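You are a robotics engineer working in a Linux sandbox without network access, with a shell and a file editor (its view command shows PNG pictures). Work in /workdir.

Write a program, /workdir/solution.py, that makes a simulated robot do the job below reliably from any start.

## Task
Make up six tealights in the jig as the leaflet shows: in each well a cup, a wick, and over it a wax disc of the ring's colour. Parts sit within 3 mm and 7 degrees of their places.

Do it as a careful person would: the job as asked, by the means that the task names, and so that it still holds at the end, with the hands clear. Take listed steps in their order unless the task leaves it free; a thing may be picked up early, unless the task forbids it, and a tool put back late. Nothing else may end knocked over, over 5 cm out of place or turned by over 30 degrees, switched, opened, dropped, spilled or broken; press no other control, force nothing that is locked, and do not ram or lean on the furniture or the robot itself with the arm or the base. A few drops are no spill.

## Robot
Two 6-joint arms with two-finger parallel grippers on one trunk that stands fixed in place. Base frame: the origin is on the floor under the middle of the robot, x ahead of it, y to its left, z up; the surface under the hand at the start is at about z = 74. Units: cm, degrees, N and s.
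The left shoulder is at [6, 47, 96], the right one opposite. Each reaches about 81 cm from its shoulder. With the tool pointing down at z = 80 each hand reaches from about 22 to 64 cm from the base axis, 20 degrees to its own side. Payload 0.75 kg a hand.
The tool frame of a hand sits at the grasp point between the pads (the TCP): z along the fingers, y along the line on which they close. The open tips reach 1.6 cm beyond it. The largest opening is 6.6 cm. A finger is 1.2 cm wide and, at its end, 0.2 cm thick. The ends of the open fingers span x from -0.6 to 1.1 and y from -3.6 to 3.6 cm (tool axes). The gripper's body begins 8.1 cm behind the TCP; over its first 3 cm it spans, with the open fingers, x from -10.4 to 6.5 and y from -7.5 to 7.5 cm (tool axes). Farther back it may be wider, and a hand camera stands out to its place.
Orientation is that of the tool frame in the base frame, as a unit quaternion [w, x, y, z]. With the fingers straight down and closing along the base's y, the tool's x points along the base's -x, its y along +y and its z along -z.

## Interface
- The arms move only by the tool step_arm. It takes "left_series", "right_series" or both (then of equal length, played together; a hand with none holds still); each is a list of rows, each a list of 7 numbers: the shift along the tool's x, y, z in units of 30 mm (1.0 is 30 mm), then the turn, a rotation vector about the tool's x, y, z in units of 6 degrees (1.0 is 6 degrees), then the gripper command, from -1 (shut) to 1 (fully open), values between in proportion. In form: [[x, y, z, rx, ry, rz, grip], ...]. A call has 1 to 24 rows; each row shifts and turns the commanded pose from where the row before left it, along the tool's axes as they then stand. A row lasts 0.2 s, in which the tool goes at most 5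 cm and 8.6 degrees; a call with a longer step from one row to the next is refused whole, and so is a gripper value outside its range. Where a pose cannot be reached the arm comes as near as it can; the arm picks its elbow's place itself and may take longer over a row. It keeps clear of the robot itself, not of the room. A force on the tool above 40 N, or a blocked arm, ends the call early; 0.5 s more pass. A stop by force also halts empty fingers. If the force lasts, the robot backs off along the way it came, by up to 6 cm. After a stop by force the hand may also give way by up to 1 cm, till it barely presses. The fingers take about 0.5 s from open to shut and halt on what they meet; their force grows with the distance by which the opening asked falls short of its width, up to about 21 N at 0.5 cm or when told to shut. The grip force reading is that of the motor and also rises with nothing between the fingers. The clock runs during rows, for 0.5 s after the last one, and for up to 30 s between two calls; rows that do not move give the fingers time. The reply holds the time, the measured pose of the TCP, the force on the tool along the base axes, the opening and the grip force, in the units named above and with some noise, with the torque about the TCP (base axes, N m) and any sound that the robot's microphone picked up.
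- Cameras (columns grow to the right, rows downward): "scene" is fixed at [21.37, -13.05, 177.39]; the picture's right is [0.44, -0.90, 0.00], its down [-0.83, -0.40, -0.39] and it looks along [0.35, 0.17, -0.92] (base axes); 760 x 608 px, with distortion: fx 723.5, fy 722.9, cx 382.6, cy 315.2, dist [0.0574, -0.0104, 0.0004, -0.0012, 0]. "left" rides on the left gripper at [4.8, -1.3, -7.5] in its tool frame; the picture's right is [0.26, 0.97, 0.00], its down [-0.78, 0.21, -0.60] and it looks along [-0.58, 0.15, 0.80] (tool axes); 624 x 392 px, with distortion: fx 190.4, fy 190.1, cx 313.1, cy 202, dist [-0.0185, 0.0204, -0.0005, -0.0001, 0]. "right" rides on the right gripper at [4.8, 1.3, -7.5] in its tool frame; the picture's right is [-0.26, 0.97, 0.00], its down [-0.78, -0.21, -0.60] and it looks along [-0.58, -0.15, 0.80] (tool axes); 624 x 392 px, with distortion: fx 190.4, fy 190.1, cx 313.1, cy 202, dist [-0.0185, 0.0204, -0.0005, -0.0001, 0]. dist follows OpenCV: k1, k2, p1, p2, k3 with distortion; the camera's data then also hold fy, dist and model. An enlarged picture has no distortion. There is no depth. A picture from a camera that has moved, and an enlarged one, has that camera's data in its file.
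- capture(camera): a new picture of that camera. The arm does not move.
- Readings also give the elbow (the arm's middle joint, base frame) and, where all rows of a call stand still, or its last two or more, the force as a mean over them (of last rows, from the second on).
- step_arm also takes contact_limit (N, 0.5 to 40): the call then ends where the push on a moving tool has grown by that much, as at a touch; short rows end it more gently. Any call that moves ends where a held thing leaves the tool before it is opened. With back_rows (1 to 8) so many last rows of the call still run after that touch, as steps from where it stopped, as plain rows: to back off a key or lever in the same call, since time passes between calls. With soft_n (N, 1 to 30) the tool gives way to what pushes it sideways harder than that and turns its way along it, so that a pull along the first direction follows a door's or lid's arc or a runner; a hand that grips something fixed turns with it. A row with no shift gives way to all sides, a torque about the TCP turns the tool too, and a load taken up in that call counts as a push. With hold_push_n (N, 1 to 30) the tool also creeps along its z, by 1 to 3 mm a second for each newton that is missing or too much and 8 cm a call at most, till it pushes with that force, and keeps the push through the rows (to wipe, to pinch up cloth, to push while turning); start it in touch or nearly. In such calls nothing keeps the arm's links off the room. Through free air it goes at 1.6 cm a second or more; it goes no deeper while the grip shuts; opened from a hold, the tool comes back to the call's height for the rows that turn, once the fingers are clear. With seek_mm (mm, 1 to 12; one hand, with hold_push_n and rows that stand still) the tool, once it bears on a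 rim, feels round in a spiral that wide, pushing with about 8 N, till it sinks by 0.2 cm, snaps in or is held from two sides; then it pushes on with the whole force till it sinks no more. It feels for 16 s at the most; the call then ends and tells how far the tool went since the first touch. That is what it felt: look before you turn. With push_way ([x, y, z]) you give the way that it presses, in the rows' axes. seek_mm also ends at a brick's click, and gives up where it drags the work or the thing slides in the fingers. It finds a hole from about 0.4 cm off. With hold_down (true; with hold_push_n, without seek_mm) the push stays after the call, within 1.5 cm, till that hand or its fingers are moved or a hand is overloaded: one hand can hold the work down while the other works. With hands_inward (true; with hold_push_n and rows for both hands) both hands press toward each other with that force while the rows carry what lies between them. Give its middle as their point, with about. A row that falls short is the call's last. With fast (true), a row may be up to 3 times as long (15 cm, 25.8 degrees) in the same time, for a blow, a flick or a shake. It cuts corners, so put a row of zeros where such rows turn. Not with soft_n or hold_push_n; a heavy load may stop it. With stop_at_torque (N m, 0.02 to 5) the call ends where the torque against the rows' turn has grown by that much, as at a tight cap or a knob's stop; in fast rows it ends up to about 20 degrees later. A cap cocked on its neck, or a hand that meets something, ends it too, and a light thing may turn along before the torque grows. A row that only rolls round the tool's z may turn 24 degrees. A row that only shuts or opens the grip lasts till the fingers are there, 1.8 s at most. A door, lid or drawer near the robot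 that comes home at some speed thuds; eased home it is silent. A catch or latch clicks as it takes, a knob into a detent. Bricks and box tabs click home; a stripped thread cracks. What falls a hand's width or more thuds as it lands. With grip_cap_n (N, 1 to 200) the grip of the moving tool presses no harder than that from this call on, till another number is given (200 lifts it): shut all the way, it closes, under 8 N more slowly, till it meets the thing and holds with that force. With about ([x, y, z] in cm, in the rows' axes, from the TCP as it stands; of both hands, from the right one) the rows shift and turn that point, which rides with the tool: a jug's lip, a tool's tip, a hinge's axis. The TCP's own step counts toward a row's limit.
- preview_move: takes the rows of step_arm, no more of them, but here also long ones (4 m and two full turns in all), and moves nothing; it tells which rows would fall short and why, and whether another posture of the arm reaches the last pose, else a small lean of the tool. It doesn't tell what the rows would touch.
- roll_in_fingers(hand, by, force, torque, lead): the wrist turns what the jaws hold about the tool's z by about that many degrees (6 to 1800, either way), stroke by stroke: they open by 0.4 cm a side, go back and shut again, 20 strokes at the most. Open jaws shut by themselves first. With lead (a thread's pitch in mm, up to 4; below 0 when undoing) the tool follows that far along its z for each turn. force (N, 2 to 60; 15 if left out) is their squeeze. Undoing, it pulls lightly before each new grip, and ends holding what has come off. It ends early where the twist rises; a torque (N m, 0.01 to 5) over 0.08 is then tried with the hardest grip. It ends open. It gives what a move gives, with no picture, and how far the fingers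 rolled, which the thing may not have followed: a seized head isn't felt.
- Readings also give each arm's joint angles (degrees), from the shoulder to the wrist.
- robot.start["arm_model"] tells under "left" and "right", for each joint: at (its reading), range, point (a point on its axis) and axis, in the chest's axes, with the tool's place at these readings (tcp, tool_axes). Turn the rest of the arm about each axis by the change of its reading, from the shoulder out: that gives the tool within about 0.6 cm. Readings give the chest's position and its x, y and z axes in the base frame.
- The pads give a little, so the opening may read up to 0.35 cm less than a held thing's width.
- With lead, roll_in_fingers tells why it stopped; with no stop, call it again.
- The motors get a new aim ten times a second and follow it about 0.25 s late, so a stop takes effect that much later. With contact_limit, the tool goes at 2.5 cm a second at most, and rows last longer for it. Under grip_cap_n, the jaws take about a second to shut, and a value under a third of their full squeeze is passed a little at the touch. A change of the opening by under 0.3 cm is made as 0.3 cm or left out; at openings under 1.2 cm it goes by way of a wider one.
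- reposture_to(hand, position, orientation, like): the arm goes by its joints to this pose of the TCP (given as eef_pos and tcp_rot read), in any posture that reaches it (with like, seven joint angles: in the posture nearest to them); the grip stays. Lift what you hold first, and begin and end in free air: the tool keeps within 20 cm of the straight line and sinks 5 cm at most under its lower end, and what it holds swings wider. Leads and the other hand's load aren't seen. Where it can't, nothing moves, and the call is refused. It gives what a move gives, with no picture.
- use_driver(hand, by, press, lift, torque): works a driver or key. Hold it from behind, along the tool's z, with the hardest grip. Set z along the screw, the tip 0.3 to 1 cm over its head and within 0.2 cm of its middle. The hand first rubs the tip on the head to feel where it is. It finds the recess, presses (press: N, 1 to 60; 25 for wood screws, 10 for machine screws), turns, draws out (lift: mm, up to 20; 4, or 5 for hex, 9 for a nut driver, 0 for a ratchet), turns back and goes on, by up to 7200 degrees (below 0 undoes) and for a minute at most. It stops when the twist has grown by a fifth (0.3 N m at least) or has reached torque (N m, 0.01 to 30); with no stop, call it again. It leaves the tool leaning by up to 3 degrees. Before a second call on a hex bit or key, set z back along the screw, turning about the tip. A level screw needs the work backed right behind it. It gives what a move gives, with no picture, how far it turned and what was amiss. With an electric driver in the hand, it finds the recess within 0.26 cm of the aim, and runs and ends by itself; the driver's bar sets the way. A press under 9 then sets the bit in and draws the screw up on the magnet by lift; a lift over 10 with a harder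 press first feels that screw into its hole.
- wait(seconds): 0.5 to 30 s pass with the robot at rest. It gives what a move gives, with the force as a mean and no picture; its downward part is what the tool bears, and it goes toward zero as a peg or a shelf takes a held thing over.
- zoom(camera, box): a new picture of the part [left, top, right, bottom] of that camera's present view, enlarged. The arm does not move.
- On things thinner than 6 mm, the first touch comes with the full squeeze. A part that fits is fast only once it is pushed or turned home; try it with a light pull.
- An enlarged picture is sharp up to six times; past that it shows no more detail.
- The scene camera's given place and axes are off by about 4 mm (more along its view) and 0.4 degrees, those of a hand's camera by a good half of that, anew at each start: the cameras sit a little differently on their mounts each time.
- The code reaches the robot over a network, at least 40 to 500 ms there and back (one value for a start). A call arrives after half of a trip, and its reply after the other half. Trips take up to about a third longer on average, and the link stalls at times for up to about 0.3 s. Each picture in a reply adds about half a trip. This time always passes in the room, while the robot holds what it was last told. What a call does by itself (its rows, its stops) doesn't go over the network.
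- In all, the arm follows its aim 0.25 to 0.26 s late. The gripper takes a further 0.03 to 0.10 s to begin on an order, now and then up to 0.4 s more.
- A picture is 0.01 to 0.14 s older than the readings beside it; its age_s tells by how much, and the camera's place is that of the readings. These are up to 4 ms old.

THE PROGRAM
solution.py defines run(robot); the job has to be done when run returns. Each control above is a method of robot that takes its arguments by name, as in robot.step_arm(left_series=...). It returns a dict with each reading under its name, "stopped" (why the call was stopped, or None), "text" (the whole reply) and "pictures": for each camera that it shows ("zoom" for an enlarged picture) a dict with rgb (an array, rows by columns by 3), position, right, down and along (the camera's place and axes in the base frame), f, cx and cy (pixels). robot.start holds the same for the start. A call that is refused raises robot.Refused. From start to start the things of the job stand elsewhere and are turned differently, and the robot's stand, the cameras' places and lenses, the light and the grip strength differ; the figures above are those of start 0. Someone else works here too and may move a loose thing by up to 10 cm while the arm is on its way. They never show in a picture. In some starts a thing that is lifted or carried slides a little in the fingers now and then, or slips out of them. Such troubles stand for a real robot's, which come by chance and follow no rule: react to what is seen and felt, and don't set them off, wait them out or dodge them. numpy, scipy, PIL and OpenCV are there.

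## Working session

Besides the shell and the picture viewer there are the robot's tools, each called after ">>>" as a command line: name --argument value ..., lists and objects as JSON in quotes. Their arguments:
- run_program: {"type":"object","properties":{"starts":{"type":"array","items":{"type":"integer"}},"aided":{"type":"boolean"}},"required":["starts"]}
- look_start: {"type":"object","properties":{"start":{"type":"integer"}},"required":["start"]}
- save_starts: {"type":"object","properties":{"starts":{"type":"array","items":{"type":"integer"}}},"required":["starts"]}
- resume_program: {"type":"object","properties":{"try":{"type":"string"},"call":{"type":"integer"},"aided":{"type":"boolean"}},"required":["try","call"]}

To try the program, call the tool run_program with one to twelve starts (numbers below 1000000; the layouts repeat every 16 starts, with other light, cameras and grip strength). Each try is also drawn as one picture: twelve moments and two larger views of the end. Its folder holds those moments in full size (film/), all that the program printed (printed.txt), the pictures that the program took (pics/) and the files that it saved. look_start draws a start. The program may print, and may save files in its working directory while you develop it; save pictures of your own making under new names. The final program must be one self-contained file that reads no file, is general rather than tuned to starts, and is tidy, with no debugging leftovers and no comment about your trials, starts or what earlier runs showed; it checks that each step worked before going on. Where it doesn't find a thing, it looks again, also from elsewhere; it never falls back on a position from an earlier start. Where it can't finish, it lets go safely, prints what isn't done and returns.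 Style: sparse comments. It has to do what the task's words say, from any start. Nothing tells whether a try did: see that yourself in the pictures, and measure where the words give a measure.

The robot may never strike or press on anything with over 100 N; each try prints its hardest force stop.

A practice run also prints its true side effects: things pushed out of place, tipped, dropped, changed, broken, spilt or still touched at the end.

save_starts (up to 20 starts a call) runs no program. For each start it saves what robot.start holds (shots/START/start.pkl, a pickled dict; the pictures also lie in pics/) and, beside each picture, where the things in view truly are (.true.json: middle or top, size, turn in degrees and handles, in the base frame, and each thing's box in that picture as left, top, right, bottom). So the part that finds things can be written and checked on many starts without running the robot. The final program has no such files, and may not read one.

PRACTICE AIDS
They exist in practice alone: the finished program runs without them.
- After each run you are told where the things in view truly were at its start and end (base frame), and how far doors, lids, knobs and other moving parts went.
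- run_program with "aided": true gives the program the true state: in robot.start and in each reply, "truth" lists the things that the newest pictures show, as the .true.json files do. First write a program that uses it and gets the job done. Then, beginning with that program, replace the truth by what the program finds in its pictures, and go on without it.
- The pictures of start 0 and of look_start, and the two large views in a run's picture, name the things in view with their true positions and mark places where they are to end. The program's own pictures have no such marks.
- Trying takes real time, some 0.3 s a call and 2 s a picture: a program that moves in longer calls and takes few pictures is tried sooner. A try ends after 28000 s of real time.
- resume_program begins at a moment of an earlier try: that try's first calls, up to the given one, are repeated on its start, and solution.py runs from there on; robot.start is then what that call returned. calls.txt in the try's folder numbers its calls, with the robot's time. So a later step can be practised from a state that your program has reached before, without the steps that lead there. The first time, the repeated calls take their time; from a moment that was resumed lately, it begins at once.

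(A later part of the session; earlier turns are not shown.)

View /tmp/a.png

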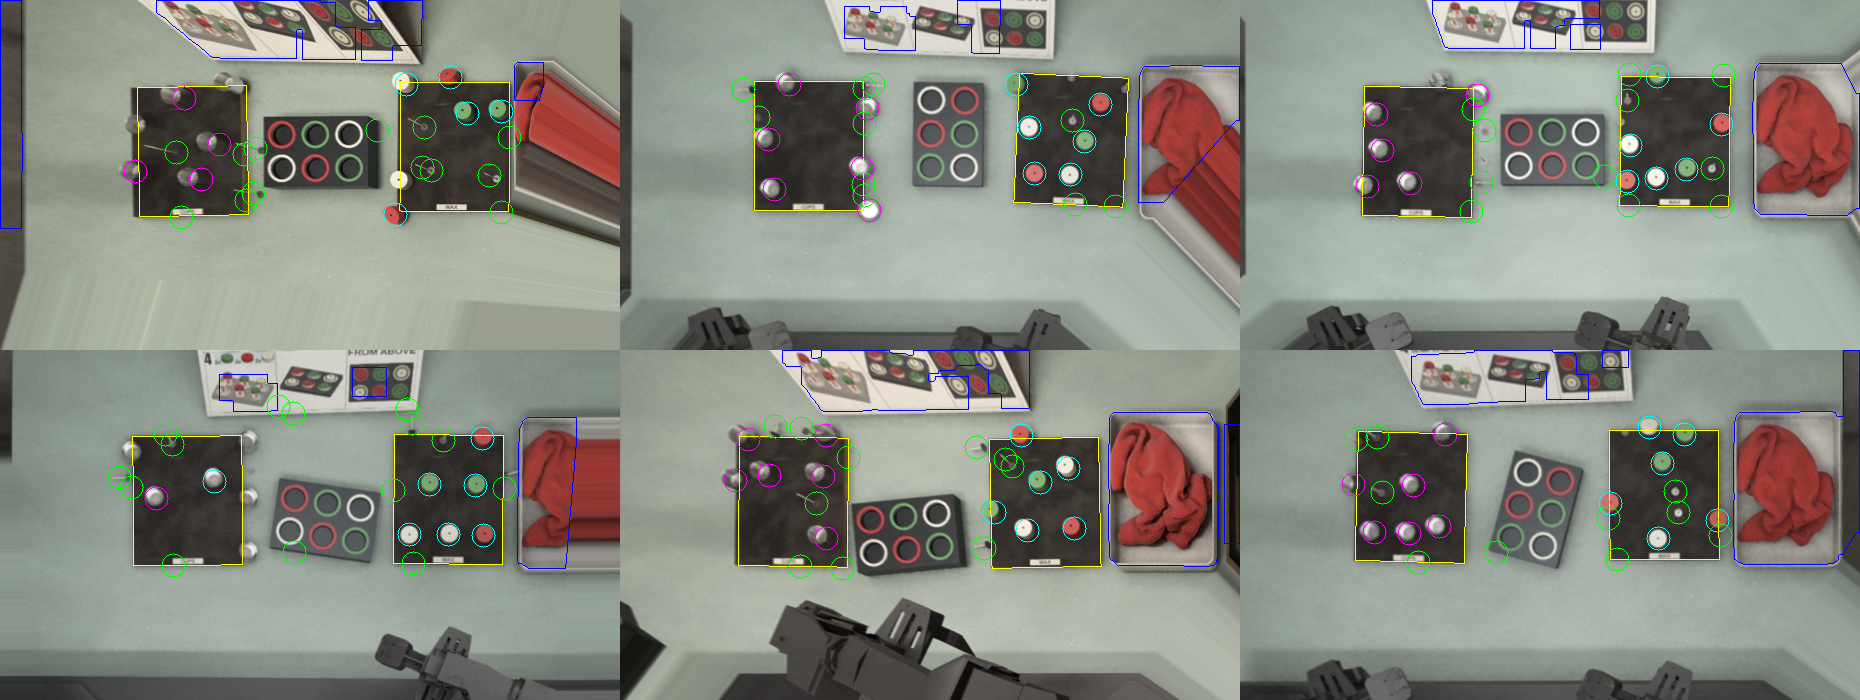

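```bash
cd /workdir && ls && ls dev runs && wc -l dev/*.py
```

```text
dev
pics
runs
shots
solution.py
start0
dev:
dbg.py
e1.py
e10.py
e2.py
e3.py
e4.py
e5.py
e6.py
e7.py
e8.py
e9.py
kin.py
ld.py
p1_geom.py
p2_arm.py
p3_see.py
p4_parts.py
p5_plan.py
plot.py
vis0.py

runs:
002_start0
003_start0
003_start1
004_start0
005_start0
006_start0
007_start0
008_start11
008_start13
008_start2
008_start3
008_start7
008_start9
009_start10
009_start9
010_start11
010_start9
011_start10
012_start0
012_start21
012_start42
013_start0
014_start0
015_start35
   12 dev/dbg.py
   25 dev/e1.py
   21 dev/e10.py
   23 dev/e2.py
   31 dev/e3.py
   28 dev/e4.py
   50 dev/e5.py
   36 dev/e6.py
   50 dev/e7.py
   28 dev/e8.py
   29 dev/e9.py
   63 dev/kin.py
   18 dev/ld.py
  126 dev/p1_geom.py
  194 dev/p2_arm.py
  198 dev/p3_see.py
  146 dev/p4_parts.py
   64 dev/p5_plan.py
   25 dev/plot.py
   23 dev/vis0.py
 1190 total
```

```bash
cd /workdir && cat dev/p1_geom.py dev/p2_arm.py
```

```text
"""Make up six tealights in the jig: cups, then wicks, then wax discs. Lengths are in cm."""
from dataclasses import dataclass

import cv2
import numpy as np
from scipy.optimize import least_squares
from scipy.spatial.transform import Rotation

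UP = np.array([0.0, 0.0, 1.0])
TABLE = 74.0
TOOL_DOWN = np.diag([-1.0, 1.0, -1.0])
rad, deg, norm = np.radians, np.degrees, np.linalg.norm


# ---------------------------------------------------------------- geometry

def unit(v):
    v = np.asarray(v, float)
    return v / np.maximum(norm(v, axis=-1, keepdims=True), 1e-9)


def dot(a, b):
    return (a * b).sum(-1)


def turn(v):
    v = np.asarray(v, float)
    return Rotation.from_rotvec(v.reshape(-1, 3)).as_matrix().reshape(v.shape + (3,))


def about(axis, angle):
    return turn(np.asarray(angle, float)[..., None] * np.eye(3)[axis])


def rotvec(R):
    return Rotation.from_matrix(R).as_rotvec()


def angle_between(a, b):
    return deg(np.arccos(np.clip(dot(unit(a), unit(b)), -1, 1)))


def wrap(a):
    return (a + np.pi) % (2 * np.pi) - np.pi


def heading(a):
    a = np.asarray(a, float)
    return np.stack([np.cos(a), np.sin(a), 0 * a], -1)


def swing(a, b):
    """The shortest rotation that takes direction a to direction b."""
    return turn(unit(np.cross(a, b)) * rad(angle_between(a, b))[..., None])


def basis(n):
    u = unit(np.cross(n, [0.6, 0.48, 0.64]))
    return u, np.cross(n, u)


class Chain:
    """Waist, shoulder, elbow, forearm roll, wrist pitch and tool roll of one arm."""

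    def __init__(self, model, chest):
        point = np.array(model['point']) + chest
        self.shoulder = point[1]
        self.upper = norm(point[3] - point[1])
        self.fore = norm(point[5] - point[3])
        self.hand = norm(np.array(model['tcp']) + chest - point[5])
        rise = np.arcsin((point[3, 2] - point[1, 2]) / self.upper)
        self.lowest = rise + rad(model['at'][1] - model['range'][1][1])

    def links(self, q):
        waist = about(2, q[..., 0])
        elbow = self.shoulder + self.upper * (waist @ about(1, -q[..., 1]))[..., 0]
        fore = waist @ about(1, -q[..., 1] - q[..., 2])
        wrist = elbow + self.fore * fore[..., 0]
        rolled = fore @ about(0, q[..., 3])
        R = rolled @ about(1, q[..., 4] + np.pi / 2) @ about(2, q[..., 5])
        axes = [waist[..., 2], -waist[..., 1], -waist[..., 1], fore[..., 0], rolled[..., 1], R[..., 2]]
        return elbow, wrist, wrist + self.hand * R[..., 2], R, axes

    def pose(self, q):
        return self.links(q)[2:4]

    def levers(self, q, behind):
        """How a point so far behind the TCP moves with each joint."""
        elbow, wrist, tcp, R, axes = self.links(q)
        pivots = [self.shoulder, self.shoulder, elbow, wrist, wrist, wrist]
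        return np.stack([np.cross(a, tcp - behind * R[..., 2] - o) for a, o in zip(axes, pivots)], -1)

    def joints(self, p, R):
        w = p - self.hand * R[..., 2] - self.shoulder
        a, b = self.upper, self.fore
        span = np.minimum(norm(w, axis=-1), a + b - 1e-6)
        q0 = np.arctan2(w[..., 1], w[..., 0])
        q1 = np.arcsin(w[..., 2] / norm(w, axis=-1)) + np.arccos(
            np.clip((a * a + span ** 2 - b * b) / (2 * a * span), -1, 1))
        q2 = -np.arccos(np.clip((span ** 2 - a * a - b * b) / (2 * a * b), -1, 1))
        M = np.swapaxes(about(2, q0) @ about(1, -q1 - q2), -1, -2) @ R
        q3 = np.arctan2(M[..., 1, 2], -M[..., 2, 2])
        q4 = np.arccos(np.clip(M[..., 0, 2], -1, 1))
        q5 = np.arctan2(M[..., 0, 1], -M[..., 0, 0])
        return np.stack([q0, q1, q2, q3, q4, q5], -1)

    def margin(self, q):
        """Degrees left before a joint limit, full stretch or the wrist's singularity."""
        d = deg(q)
        return np.min([d[..., 1] - deg(self.lowest), (-d[..., 2] - 14) / 2, (d[..., 2] + 160) / 2,
                       (85 - abs(d[..., 3])) / 2, (d[..., 4] - 12) / 2, 124 - d[..., 4],
                       172 - abs(d[..., 5])], axis=0)

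    def polar(self, p, R):
        """A pose as bearing, radius and height about the shoulder, the tool's lean and its roll."""
        d = p - self.shoulder
        bearing = np.arctan2(d[1], d[0])
        local = about(2, -bearing) @ R
        lean = swing(-UP, local[:, 2])
        rest = TOOL_DOWN @ lean.T @ local
        return np.r_[bearing, np.hypot(d[0], d[1]), p[2], rotvec(lean)[:2], np.arctan2(rest[1, 0], rest[0, 0])]

    def cartesian(self, c):
        p = self.shoulder * [1, 1, 0] + c[..., 1:2] * heading(c[..., 0]) + c[..., 2:3] * UP
        lean = turn(np.concatenate([c[..., 3:5], 0 * c[..., :1]], -1))
        return p, about(2, c[..., 0]) @ lean @ TOOL_DOWN @ about(2, c[..., 5])


# ---------------------------------------------------------------- arms

# Cross-sections of a finger in the tool frame, from its tip back.
FINGER = np.array([[[x, y, z] for x in xs for y in ys] for z, xs, ys in (
    (1.6, (-0.6, 0.6), (0, 0.2)), (-4, (-1.7, 2.2), (0.2, 1.7)),
    (-4.1, (0, 2.4), (0.2, 2.9)), (-7, (-2.3, 3), (0.3, 3)))])


class Stopped(Exception):
    """A move ended early."""


class Arm:
    """One arm, with a fitted model of where its hand truly is and of the friction in its joints."""

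    PRIOR = np.r_[rad([2.5] * 6), rad([0.1, 2, 2, 2, 2, 0.1]), [0.5] * 3, rad([0.3] * 3), [0.2] * 3, rad([0.3] * 3)]
    LAG = rad([[-0.17, -0.74, -0.1, -0.13, -0.3, -0.15], [0.17, 0.16, 0.56, 0.13, 0.15, 0.15]])
    LAG_PER_CM = rad([[0, 0.021, 0, 0.08, 0.04, 0], [0, 0.051, 0, 0.08, 0.04, 0]])

    def __init__(self, robot, side):
        self.robot, self.side, self.outward = robot, side, 1 if side == 'left' else -1
        self.chain = Chain(robot.start['arm_model'][side], np.round(robot.start['chest position'], 1))
        self.fault, self.sightings = np.zeros(24), []
        self.extra_lag, self.way = np.zeros((2, 6)), np.zeros(6, int)
        self.read(robot.start)
        self.opening, self.aim, self.command, self.sent = 6.6, self.q, self.q, self.chain.pose(self.q)
        self.lens = robot.start['pictures'][side]
        p, R = self.chain.pose(self.q)
        self.mount = R.T @ (self.lens['position'] - p), R.T @ camera_axes(self.lens)

    def read(self, reply):
        R = Rotation.from_quat(np.roll(reply[self.side + '_tcp_rot'], -1)).as_matrix()
        self.q = self.chain.joints(np.array(reply[self.side + '_eef_pos']), R)
        self.width, self.force = reply[self.side + '_width'], np.array(reply[self.side + '_ft_force'])
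        return reply

    def pose(self, q=None, fault=None):
        """The true pose of the tool: joint offsets, sag under the hand's weight and a shift of the base."""
        q, x = self.q if q is None else q, self.fault if fault is None else fault
        p, R = self.chain.pose(q + x[:6] - x[6:12] * self.chain.levers(q, 13)[..., 2, :] / 30)
        base = turn(x[15:18])
        return (p - self.chain.shoulder) @ base.T + self.chain.shoulder + x[12:15], base @ R

    def camera(self, q=None, fault=None):
        x = self.fault if fault is None else fault
        p, R = self.pose(q, x)
        return p + R @ (self.mount[0] + x[18:21]), R @ turn(x[21:24]) @ self.mount[1]

    def solve(self, p, R):
        """The readings at which the tool truly has this pose."""
        q = goal = self.chain.joints(p, R)
        for _ in range(4):
            q = q + wrap(goal - self.chain.joints(*self.pose(q)))
        return q

    def calibrate(self):
        q, position, axes = (np.array(column) for column in zip(*self.sightings))

        def misfit(x):
            p, R = self.camera(q, x)
            spin = rotvec(R @ np.swapaxes(axes, 1, 2))
            shift = p - position + np.cross(spin, 12 * axes[..., 2])
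            return np.r_[shift.ravel() / 0.03, spin.ravel() / rad(0.08), x / self.PRIOR]

        self.fault = least_squares(misfit, self.fault, x_scale=self.PRIOR, loss='soft_l1', f_scale=2).x

    def look(self, points=None):
        """A hand-camera picture, enlarged on the given points."""
        box = frame(self.lens, *self.camera(), points)
        picture = self.robot.zoom(camera=self.side, box=box)['pictures']['zoom']
        R = camera_axes(picture) @ self.mount[1].T
        self.q = self.chain.joints(picture['position'] - R @ self.mount[0], R)
        view, (p, R) = View.of(picture, *self.camera()), self.pose()
        for side in (-1, 1):
            for piece in (FINGER[:2], FINGER[1:]):
                view.hide(p + (piece.reshape(-1, 3) + [0, self.width / 2, 0]) * [1, side, 1] @ R.T, 0.008)
        return view

    def lag(self, q):
        """How far each joint trails its command, going down and going up."""
        return self.LAG + self.LAG_PER_CM * self.chain.levers(q, 13)[2] + self.extra_lag

    def sync(self):
        """Make the robot's commanded pose equal to the one kept here. Only for free air."""
        command = self.q + self.lag(self.q).mean(0)
        p, R = self.chain.pose(command)
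        orientation = np.roll(Rotation.from_matrix(R).as_quat(), 1)
        try:
            self.read(self.robot.reposture_to(hand=self.side, position=p.tolist(), orientation=orientation.tolist()))
        except self.robot.Refused:
            return
        self.aim, self.command, self.sent = self.q, command, (p, R)

    def send(self, commands, **options):
        rows, (p, R) = [], self.sent
        for command in commands:
            there, turned = self.chain.pose(command)
            count = int(max(norm(there - p) / 4.6, deg(norm(rotvec(R.T @ turned))) / 8)) + 1
            for there, turned in zip(*self.chain.pose(np.linspace(self.command, command, count + 1)[1:])):
                shift, spin = np.round(R.T @ (there - p), 2), np.round(deg(rotvec(R.T @ turned)), 2)
                rows.append([*shift / 3, *spin / 6, self.opening / 3.3 - 1])
                p, R = p + R @ shift, R @ turn(rad(spin))
            self.command, self.sent = command, (p, R)
        for batch in np.array_split(np.array(rows), (len(rows) + 23) // 24):
            reply = self.read(self.robot.step_arm(**{self.side + '_series': batch.tolist()}, **options))
            if reply['stopped']:
                self.aim, self.command, self.sent = self.q, self.q, self.chain.pose(self.q)
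                raise Stopped(reply['stopped'])

    def follow(self, path, learn=True, **options):
        """Run through joint readings, leading each moving joint by its friction."""
        commands, start = [], self.q
        for q in path:
            moving, lag = abs(q - self.aim) > 1e-5, self.lag(q)
            self.way = np.where(moving, q > self.aim, self.way)
            lead = np.where(moving, lag[self.way, range(6)], lag.mean(0))
            if not commands:
                commands.append(self.aim + 0.7 * lead + 0.3 * lag.mean(0))
            commands.append(q + lead)
            self.aim = q
        self.send(commands + commands[-1:], **options)
        if learn:
            moved = moving & ((self.q - start) * (2 * self.way - 1) > rad(0.5))
            self.extra_lag[self.way, range(6)] += 0.25 * moved * np.clip(self.aim - self.q, -0.008, 0.008)

    def line(self, p, R, step=2.0):
        p0, R0 = self.pose(self.aim)
        spin = rotvec(R @ R0.T)
        share = eased(max(norm(p - p0) / step, deg(norm(spin)) / (2.5 * step)))
        return self.solve(p0 + share * (p - p0), turn(share * spin) @ R0)

    def arc(self, polar, step=3.5):
        """A path round the shoulder to a pose in polar form."""
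        start = self.chain.polar(*self.pose(self.aim))
        p, R = self.chain.cartesian(np.linspace(start, polar, 20))
        length = norm(np.diff(p, axis=0), axis=1).sum()
        spin = deg(norm(rotvec(R[1:] @ np.swapaxes(R[:-1], 1, 2)), axis=1)).sum()
        share = eased(max(length / step, spin / (2 * step)))
        return self.solve(*self.chain.cartesian(start + share * (polar - start)))

    def move(self, p, R, step=2.0, **options):
        self.follow(self.line(p, R, step), **options)

    def travel(self, p, R, height):
        """Rise to the height, swing round and come down on the pose."""
        start, end = self.chain.polar(*self.pose(self.aim)), self.chain.polar(p, R)
        stops = [np.r_[c[:2], height, c[3:]] for c in (start, end) if c[2] < height - 0.3] + [end]
        aim, path = self.aim, []
        for stop in stops:
            path.extend(self.arc(stop))
            self.aim = path[-1]
        self.aim = aim
        self.follow(path)

    def settle(self, p, sideways=0.08, upward=0.12, tries=8, point=np.zeros(3)):
        """Nudge waist, shoulder and elbow till a point of the tool is at p; tells whether it got there."""
        weight, push = 1 / np.array([sideways, sideways, upward]), np.zeros((2, 6))
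        for attempt in range(tries + 1):
            tcp, R = self.pose()
            miss = (p - tcp - R @ point) * weight
            there = max(norm(miss[:2]), abs(miss[2])) < 1
            if there or attempt == tries:
                self.aim = self.q
                return there
            J = self.chain.levers(self.q, -point[2]) * weight[:, None]
            masks = [np.r_[mask, 0, 0, 0] for mask in np.ndindex(2, 2, 2)][1:]
            steps = [mask * np.linalg.lstsq(J * mask, miss, rcond=None)[0] for mask in masks]
            step = min(steps, key=lambda s: norm(J @ s - miss) + 0.25 * np.count_nonzero(s))
            way, lag, self.aim = (step > 0).astype(int), self.lag(self.q), self.q + step
            self.send([self.aim + np.where(step, (lag + push)[way, range(6)], lag.mean(0))] * 2)
            short = (step != 0) * (self.aim - self.q)
            push[way, range(6)] += 0.6 * short + rad(0.04) * np.sign(step) * (short * step > 0.7 * step ** 2)

    def fingers(self, opening, force=200):
        self.opening = opening
        self.send([self.command] * 2, grip_cap_n=force)

    def park(self):
        self.travel(*self.chain.cartesian(np.array([-self.outward * rad(68), 27, 97, 0, 0, 0])), 88)

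    def come_round(self):
        """From far out to the side, fold in close to the base before swinging past the furniture there."""
        if self.outward * self.q[0] > rad(45):
            for bearing, radius, roll in ((90, 35, -90), (90, 11, -90), (0, 11, -90), (-20, 27, 0)):
                side = self.outward
                self.follow(self.arc(np.array([side * rad(bearing), radius, 107, 0, 0, side * rad(roll)]), 2.5))


def eased(count):
    """Shares of a way for about so many rows, slower at both ends."""
    t = np.linspace(0, 1, int(count * 1.25) + 3)[1:, None]
    return t - 0.6 * np.sin(2 * np.pi * t) / (2 * np.pi)
```

```bash
cd /workdir && cat dev/p3_see.py dev/p4_parts.py dev/p5_plan.py
```

```text
# ---------------------------------------------------------------- pictures

def camera_axes(picture):
    return Rotation.from_matrix(np.array([picture['right'], picture['down'], picture['along']]).T).as_matrix()


def frame(lens, position, axes, points):
    """The box in a camera's plain picture that holds the points."""
    size = np.array(lens['rgb'].shape[1::-1], float)
    if points is None:
        return [0.0, 0.0, *size.tolist()]
    X = (np.reshape(points, (-1, 3)) - position) @ axes
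    uv = X[:, :2] / np.maximum(X[:, 2:], 1) * lens['f'] + [lens['cx'], lens['cy']]
    low, high = np.clip(uv.min(0), 0, size), np.clip(uv.max(0), 0, size)
    half = size / 2 * np.clip(((high - low) / size).max(), 1 / 6, 1)
    middle = np.clip((low + high) / 2, half, size - half)
    return np.r_[middle - half, middle + half].tolist()


def cube(centre, half):
    return centre + half * (np.indices((2, 2, 2)).reshape(3, -1).T * 2 - 1)


@dataclass
class View:
    """An undistorted picture and the camera's place in the base frame."""
    image: np.ndarray
    position: np.ndarray
    axes: np.ndarray
    f: float
    centre: np.ndarray
    free: np.ndarray

    @classmethod
    def of(cls, picture, position, axes):
        image = cv2.GaussianBlur(picture['rgb'].astype(np.float32), (0, 0), 0.8)
        free = np.pad(np.ones(np.subtract(image.shape[:2], 6), np.uint8), 3)
        return cls(image, position, axes, picture['f'], np.array([picture['cx'], picture['cy']]), free)

    def hide(self, corners, margin):
        """Leave out what lies behind a convex body."""
        hull = cv2.convexHull(np.clip(self.project(corners), -2e4, 2e4).round().astype(np.int32))
        cv2.fillConvexPoly(self.free, hull, 0)
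        cv2.polylines(self.free, [hull], True, 0, int(2 * margin * self.f) + 3)

    def project(self, points):
        X = (points - self.position) @ self.axes
        return X[..., :2] / np.maximum(X[..., 2:], 0.1) * self.f + self.centre

    def shows(self, points):
        uv = np.clip(self.project(points), 0, np.subtract(self.free.shape[::-1], 1)).astype(int)
        return self.free[uv[..., 1], uv[..., 0]] > 0

    def colour(self, points):
        """Colours at a two-dimensional array of points."""
        uv = self.project(points).astype(np.float32)
        return cv2.remap(self.image, uv[..., 0], uv[..., 1], cv2.INTER_LINEAR, borderMode=cv2.BORDER_REPLICATE)

    def patch(self, centre, half, scale):
        """The view as a camera in the same place would see it, looking at the centre with so many pixels a cm."""
        ray, size = centre - self.position, int(half * scale)
        axes, f = swing(self.axes[:, 2], ray) @ self.axes, scale * norm(ray)
        pixels = np.indices((2 * size + 1,) * 2)[::-1].transpose(1, 2, 0) - size
        points = centre + pixels @ axes.T[:2] / scale
        sharp = self.image
        if self.f > 1.5 * f:
            sharp = cv2.GaussianBlur(sharp, (0, 0), 0.4 * self.f / f)
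        uv = self.project(points).astype(np.float32)
        image = cv2.remap(sharp, uv[..., 0], uv[..., 1], cv2.INTER_LINEAR, borderMode=cv2.BORDER_REPLICATE)
        return View(image, self.position, axes, f, np.array([size, size]), self.shows(points).astype(np.uint8))

    def grain(self):
        """The direction of the edges as a field of doubled angles, nearly regardless of their contrast."""
        root = np.sqrt(self.image + 10)
        gx, gy = (cv2.Sobel(root, cv2.CV_32F, *order, scale=1 / 8) for order in ((1, 0), (0, 1)))
        field = np.dstack([dot(gx, gx) - dot(gy, gy), 2 * dot(gx, gy)])
        return field / (norm(field, axis=-1, keepdims=True) + 0.02) * self.free[..., None]

    def edges(self, points, normals, span, polarity=None):
        """Offset along each normal to the best edge within the span, and that edge's contrast."""
        step = max(np.median(norm(points - self.position, axis=-1)) / self.f / 2, span / 16)
        count = int(span / step) + 1
        t = np.arange(-count - 2, count + 3) * step
        profile = self.colour(points[:, None] + t[:, None] * normals[:, None])
        if polarity is None:
            contrast = norm(profile[:, 4:] - profile[:, :-4], axis=-1)
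        else:
            value = profile[..., :2].max(-1)
            contrast = np.maximum((value[:, 4:] - value[:, :-4]) * polarity[:, None], 0)
        t = t[2:-2]
        peak = np.zeros_like(contrast)
        peak[:, 1:-1] = (contrast[:, 1:-1] >= contrast[:, 2:]) & (contrast[:, 1:-1] > contrast[:, :-2])
        merit = peak * contrast / (contrast + 25) * (1 - 0.4 * (t / t[-1]) ** 2)
        best, rows = np.clip(merit.argmax(1), 1, len(t) - 2), np.arange(len(points))
        a, b, c = contrast[rows, best - 1], contrast[rows, best], contrast[rows, best + 1]
        offset = t[best] + step * np.clip(0.5 * (a - c) / np.minimum(a - 2 * b + c, -1e-6), -0.5, 0.5)
        return offset, b * peak[rows, best] * self.shows(points)


def align(outline, p, R, views, spans, stiffness):
    """Move a thing's pose till its outline lies on the edges in the views. Also gives the share that matched."""
    p0, R0, stiffness = p, R, np.diag(stiffness)
    for span in spans:
        slopes, offsets, weights = [], [], []
        for view in views:
            points, tangents, polarity = outline(p, R, view)
            if len(points):
                normals = unit(np.cross(points - view.position, tangents))
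                offset, contrast = view.edges(points, normals, span, polarity)
                slopes.append(np.hstack([normals, np.cross(points - p, normals)]))
                offsets.append(offset)
                weights.append(np.clip((contrast - 5) / 15, 0, 1))
        if not slopes:
            return p, R, 0.0
        J, offset, weight = np.vstack(slopes), np.concatenate(offsets), np.concatenate(weights)
        drift, x = np.r_[p - p0, rotvec(R @ R0.T)], np.zeros(6)
        for scale in span * np.array([0.6, 0.3, 0.2, 0.15]):
            w = weight / (1 + ((offset - J @ x) / scale) ** 2) / span ** 2
            x = np.linalg.solve((J.T * w) @ J + stiffness, (J.T * w) @ offset - stiffness @ drift)
        p, R = p + x[:3], turn(x[3:]) @ R
    return p, R, float(np.mean(weight * np.exp(-((offset - J @ x) / (0.4 * span)) ** 2)))


class Scene:
    """The fixed camera."""

    def __init__(self, robot):
        self.robot, self.lens = robot, robot.start['pictures']['scene']
        self.position, self.axes = np.array(self.lens['position'], float), camera_axes(self.lens)

    def look(self, points):
        reply = self.robot.zoom(camera='scene', box=frame(self.lens, self.position, self.axes, points))
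        return View.of(reply['pictures']['zoom'], self.position, self.axes)

    def level(self, p, R, height):
        """Correct the camera's place so that a flat thing seen at this pose lies level at that height."""
        spin = swing(R[:, 2], UP)
        ray = spin @ (p - self.position)
        self.position, self.axes = self.position + ray * ((height - self.position[2]) / ray[2] - 1), spin @ self.axes
        return self.position + ray, spin @ R


# ---------------------------------------------------------------- the jig

class Jig:
    HALF = np.array([10.2, 6.9])
    TOP = TABLE + 2.2
    WELLS = np.array([[x, y, 0] for x in (-6.6, 0, 6.6) for y in (-3.3, 3.3)])
    RING = (2.2, 2.7)

    def __init__(self):
        self.p, self.R = None, None

    @property
    def yaw(self):
        return np.arctan2(self.R[1, 0], self.R[0, 0])

    @property
    def wells(self):
        return self.p + self.WELLS @ self.R.T

    def bounds(self, margin=0.0):
        return self.p + cube(0, np.r_[self.HALF - 0.8 + margin, 0]) @ self.R.T

    def outline(self, p, R, view):
        angle = np.linspace(0, 2 * np.pi, 48, endpoint=False)
        out, along = heading(angle) @ R.T, heading(angle + np.pi / 2) @ R.T
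        points = (p + self.WELLS @ R.T)[:, None, None] + np.reshape(self.RING, (2, 1, 1)) * out
        tangents = np.broadcast_to(along, points.shape).reshape(-1, 3)
        polarity = np.broadcast_to([[1], [-1]], points.shape[:-1]).ravel()
        seen = view.shows(points).ravel()
        return points.reshape(-1, 3)[seen], tangents[seen], polarity[seen]

    def search(self, view, centre, reach, yaws):
        """The level pose near the centre at which six bright rings show best."""
        pitch, count = 0.15, int((reach + 11) / 0.15)
        grid = np.indices((2 * count + 1,) * 2).transpose(1, 2, 0) - count
        points = np.dstack([centre[:2] + grid * pitch, np.full(grid.shape[:2], self.TOP)])
        value = np.log(view.colour(points)[..., :2].max(-1) + 20)
        offsets = np.indices((47, 47)).transpose(1, 2, 0) - 23
        radius, sector = norm(offsets, axis=-1) * pitch, np.arctan2(offsets[..., 1], offsets[..., 0]) // (np.pi / 4) % 8
        rings = 0
        for k in range(8):
            band, outside = (abs(radius - 2.45) < 0.17) & (sector == k), (abs(radius - 3.05) < 0.17) & (sector == k)
            rings += np.clip(cv2.filter2D(value, -1, band / band.sum() - outside / outside.sum()), -0.2, 0.4) / 3.2
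        rings *= view.shows(points)
        inner = int(reach / pitch)
        scores = []
        for yaw in yaws:
            corners = np.round((self.WELLS @ about(2, yaw).T)[:, :2] / pitch).astype(int) + count - inner
            scores.append(np.mean([rings[i:i + 2 * inner + 1, j:j + 2 * inner + 1] for i, j in corners], 0))
        k, i, j = np.unravel_index(np.argmax(scores), np.shape(scores))
        return points[i + count - inner, j + count - inner], about(2, yaws[k]), scores[k][i, j]

    def fit(self, views, p, R, spans=(0.4, 0.25, 0.12, 0.06, 0.04)):
        return align(self.outline, p, R, views, spans, [1, 1, 1, 400, 400, 100])


# ---------------------------------------------------------------- parts

@dataclass(frozen=True)
class Shape:
    """A turned part. Its pose is the middle of its underside and the direction of its axis."""
    name: str
    radius: float
    height: float
    circles: tuple

    def outline(self, p, R, view):
        """Points and tangents of the edges that the view can show."""
        axis, eye = R[:, 2], view.position - p
        front = unit(eye - (eye @ axis) * axis)
        side, above, away = np.cross(axis, front), eye @ axis, eye @ front
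        points, tangents = [], []
        for radius, height, kind in self.circles:
            angle = np.linspace(0, 2 * np.pi, int(12 + 24 * radius), endpoint=False)[:, None]
            out = np.cos(angle) * front + np.sin(angle) * side
            point, facing = radius * out + height * axis, np.cos(angle[:, 0]) * away > radius
            mouth = point + (eye - point) * (self.height - height) / max(above - height, 1e-3)
            seen = {'top': facing | (above > height), 'bottom': facing | (above < height),
                    'on top': above > height + 0.2 * away, 'beneath': above < height - 0.2 * away,
                    'inside': norm(mouth - self.height * axis, axis=1) < self.radius - 0.1,
                    'plate': True}[kind] & np.ones(len(point), bool)
            points.append(point[seen])
            tangents.append(np.cross(axis, out)[seen])
        radius, low = (STEM, 0.45) if self is WICK else (self.radius, 0.1)
        if away > 1.5 * radius:
            count = int(8 * (self.height - low) * away / norm(eye)) + 1
            heights = np.linspace(low, self.height - 0.1, count + 2)[1:-1, None]
            for sign in (-1, 1):
                out = radius / away * front + sign * np.sqrt(1 - (radius / away) ** 2) * side
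                points.append(radius * out + heights * axis)
                tangents.append(np.tile(axis, (count, 1)))
        if self is WICK:
            onward = unit(np.cross(side, eye - self.height * axis))
            onward, angle = onward * np.sign(onward @ axis + 1e-9), rad([[-45], [-15], [15], [45]])
            points.append((self.height - STEM) * axis + STEM * (np.cos(angle) * onward + np.sin(angle) * side))
            tangents.append(np.cos(angle) * side - np.sin(angle) * onward)
        points, tangents = p + np.vstack(points), np.vstack(tangents)
        seen = view.shows(points)
        return points[seen], tangents[seen], None


STEM = 0.115
CUP = Shape('cup', 1.89, 1.5, ((1.89, 1.5, 'top'), (1.84, 0.06, 'bottom'), (1.81, 0.11, 'inside'),
                               (0.89, 0.17, 'inside')))
WICK = Shape('wick', 0.75, 3.4, ((0.75, 0.05, 'plate'),))
DISC = Shape('disc', 1.7, 1.2, ((1.7, 1.14, 'top'), (1.7, 0.08, 'bottom'), (0.22, 1.2, 'on top')))


@dataclass
class Part:
    shape: Shape
    p: np.ndarray
    R: np.ndarray
    score: float = 0.0
    colour: str = ''

    @property
    def axis(self):
        return self.R[:, 2]

    @property
    def middle(self):
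        return self.p + self.axis * self.shape.height / 2

    @property
    def tilt(self):
        return angle_between(self.axis, UP)

    def surface(self):
        """Points on the part's outside."""
        out = heading(np.linspace(0, 2 * np.pi, 16, endpoint=False)) @ self.R.T * self.shape.radius
        if self.shape is WICK:
            return self.p + np.vstack([out, np.linspace(0, WICK.height, 12)[:, None] * self.axis])
        return self.p + np.vstack([out, out + self.shape.height * self.axis])


def cone(*rings):
    """Directions given as rings of (tilt, count)."""
    return np.vstack([np.sin(rad(tilt)) * heading(np.arange(count) * 2 * np.pi / count) + np.cos(rad(tilt)) * UP
                      for tilt, count in rings])


USUAL_AXES = {CUP: cone((0, 1), (24, 8)), DISC: cone((0, 1), (26, 8)), WICK: cone((0, 1), (42, 16), (101, 36))}
ANY_AXES = {CUP: cone((0, 1), (24, 8), (55, 12), (90, 24), (125, 12), (156, 8), (180, 1)),
            DISC: cone((0, 1), (26, 8), (55, 12), (90, 24)),
            WICK: cone((0, 1), (14, 6), (28, 12), (42, 16), (60, 24), (80, 30), (101, 36), (125, 24))}


def upright(axis):
    return swing(UP, unit(axis + [1e-6, 0, 0]))


def match(shape, axes, view, centre, reach, count):
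    """The poses within reach of the centre whose outlines best follow the view's edges."""
    scale = 11
    patch = view.patch(centre, reach + 2.8, scale)
    field, size = cv2.GaussianBlur(patch.grain(), (0, 0), 0.8), 29
    whole = View(None, patch.position, patch.axes, patch.f, patch.centre, np.ones_like(patch.free))
    scores = []
    for axis in axes:
        points, tangents, _ = shape.outline(centre - axis * shape.height / 2, upright(axis), whole)
        uv = patch.project(points)
        along = patch.project(points + 0.01 * tangents) - uv
        angle = 2 * np.arctan2(along[:, 1], along[:, 0])
        u, v = np.clip(np.round(uv - patch.centre).astype(int) + size, 0, 2 * size).T
        template = np.zeros((2 * size + 1, 2 * size + 1, 2), np.float32)
        np.add.at(template, (v, u), -np.c_[np.cos(angle), np.sin(angle)] / (len(points) + 10))
        scores.append(cv2.matchTemplate(field, template, cv2.TM_CCORR))
    scores, found = np.array(scores), []
    for _ in range(count):
        k, v, u = np.unravel_index(scores.argmax(), scores.shape)
        middle = centre + patch.axes[:, :2] @ (np.array([u, v]) + size - patch.centre) / scale
        found.append(Part(shape, middle - axes[k] * shape.height / 2, upright(axes[k]), float(scores[k, v, u])))
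        near = 5 if reach < 3 else 12
        scores[angle_between(axes, axes[k]) < (12 if reach < 3 else 181), max(v - near, 0):v + near + 1,
               max(u - near, 0):u + near + 1] = -1
    return found


def agreement(part, views):
    """How well the edges in the views run along the part's outline, from 0 to 1."""
    values = []
    for view in views:
        scale = min(20, view.f / norm(part.middle - view.position))
        patch = view.patch(part.middle, 2.6, scale)
        points, tangents, _ = part.shape.outline(part.p, part.R, patch)
        uv = patch.project(points)
        along = patch.project(points + 0.01 * tangents) - uv
        angle = 2 * np.arctan2(along[:, 1], along[:, 0])
        field = cv2.GaussianBlur(patch.grain(), (0, 0), 0.7)[tuple(np.round(uv[:, ::-1]).astype(int).T)]
        values.append(-dot(field, np.c_[np.cos(angle), np.sin(angle)]))
    values = np.concatenate(values)
    return float(values.sum() / (len(values) + 4 * len(views)))


def refine(part, views, spans=(0.3, 0.18, 0.1, 0.06), stiffness=(4, 4, 4, 10, 10, 10)):
    p, R, _ = align(part.shape.outline, part.p, part.R, views, spans, stiffness)
    part = Part(part.shape, p, R, colour=part.colour)
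    part.score = agreement(part, views)
    return part


# ---------------------------------------------------------------- the table

class Table:
    """A height map of the table, its two mats and whatever else stands on it."""
    PITCH, CORNER, CELLS = 0.2, np.array([14.0, -62.0]), (350, 620)
    MAT, MAT_TOP = np.array([13.0, 11.0]), TABLE + 0.9

    def __init__(self, view, jig):
        self.points = np.dstack([self.CORNER + np.indices(self.CELLS).transpose(1, 2, 0) * self.PITCH,
                                 np.full(self.CELLS, self.MAT_TOP)])
        photo = cv2.GaussianBlur(view.colour(self.points), (0, 0), 1) + 1
        seen = view.shows(self.points) & (self.points[..., 0] > 30) & ~self.inside(jig.p, jig.R, jig.HALF + 2)
        bare = np.median(photo[seen & (abs(self.points[..., 0] - 34) < 4) & (abs(self.points[..., 1]) < 40)], axis=0)
        brightness = photo.sum(-1) / bare.sum()
        self.floor, dark = np.full(self.CELLS, TABLE), np.where(brightness < 0.5, 1, -1).astype(np.float32) * seen
        self.mats = []
        for _ in range(2):
            p, R = self.find_mat(dark)
            p, R, _ = align(self.mat_outline, p, R, [view], (0.8, 0.5, 0.3), [1, 1, 1e5, 1e8, 1e8, 1])
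            self.mats.append((p, R))
            self.floor[self.inside(p, R, self.MAT)] = self.MAT_TOP
            dark[self.inside(p, R, self.MAT)] = -1
            seen &= ~self.inside(p, R, self.MAT + 1)
        tint = norm(photo / photo.sum(-1, keepdims=True) - bare / bare.sum(), axis=-1)
        other = cv2.morphologyEx(((tint > 0.018) & seen).astype(np.uint8), cv2.MORPH_CLOSE, np.ones((5, 5)))
        other = cv2.morphologyEx(other, cv2.MORPH_OPEN, np.ones((26, 26)))
        other = (other > 0) & (self.points[..., 0] > 38)
        self.fixed = np.where(other, TABLE + np.where(self.points[..., 0] > 70, 30, 4.5), self.floor)

    def inside(self, p, R, half):
        return (abs((self.points - p) @ R[:, :2]) < half).all(-1)

    def find_mat(self, dark):
        small, best = np.ascontiguousarray(dark[::2, ::2]), (-np.inf,)
        offsets = (np.indices((101, 101)).transpose(1, 2, 0) - 50) * 2 * self.PITCH
        for yaw in rad(np.arange(-90, 90, 3)):
            beyond = (abs(offsets @ about(2, yaw)[:2, :2]) - self.MAT).max(-1)
            score = cv2.filter2D(small, -1, 2.0 * (beyond < 0) - (beyond < 2), borderType=cv2.BORDER_CONSTANT)
            i, j = np.unravel_index(score.argmax(), score.shape)
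            best = max(best, (score[i, j], yaw, 2 * i, 2 * j))
        return self.points[best[2:]], about(2, best[1])

    def mat_outline(self, p, R, view):
        sides, t = heading(np.arange(4) * np.pi / 2)[:, None], np.linspace(-0.95, 0.95, 30)[:, None]
        tangents = np.cross(UP, sides) + 0 * t
        points = p + ((sides + t * tangents) * np.r_[self.MAT, 0]).reshape(-1, 3) @ R.T
        seen = view.shows(points)
        return points[seen], (tangents.reshape(-1, 3) @ R.T)[seen], np.ones(seen.sum())

    def cell(self, points):
        index = np.clip(np.round((points[..., :2] - self.CORNER) / self.PITCH), 0, np.subtract(self.CELLS, 1))
        return tuple(np.moveaxis(index.astype(int), -1, 0))

    def rest(self, part, eye):
        """Slide the part along the line of sight till it lies on the table or a mat."""
        ray = unit(part.middle - eye)
        for _ in range(2):
            low = part.surface()[:, 2].min()
            level = part.tilt < 10 or part.tilt > 170
            ground = self.floor[self.cell(part.p)] if level else TABLE
            part.p = part.p + ray * (ground - low) / ray[2]
        return part
```

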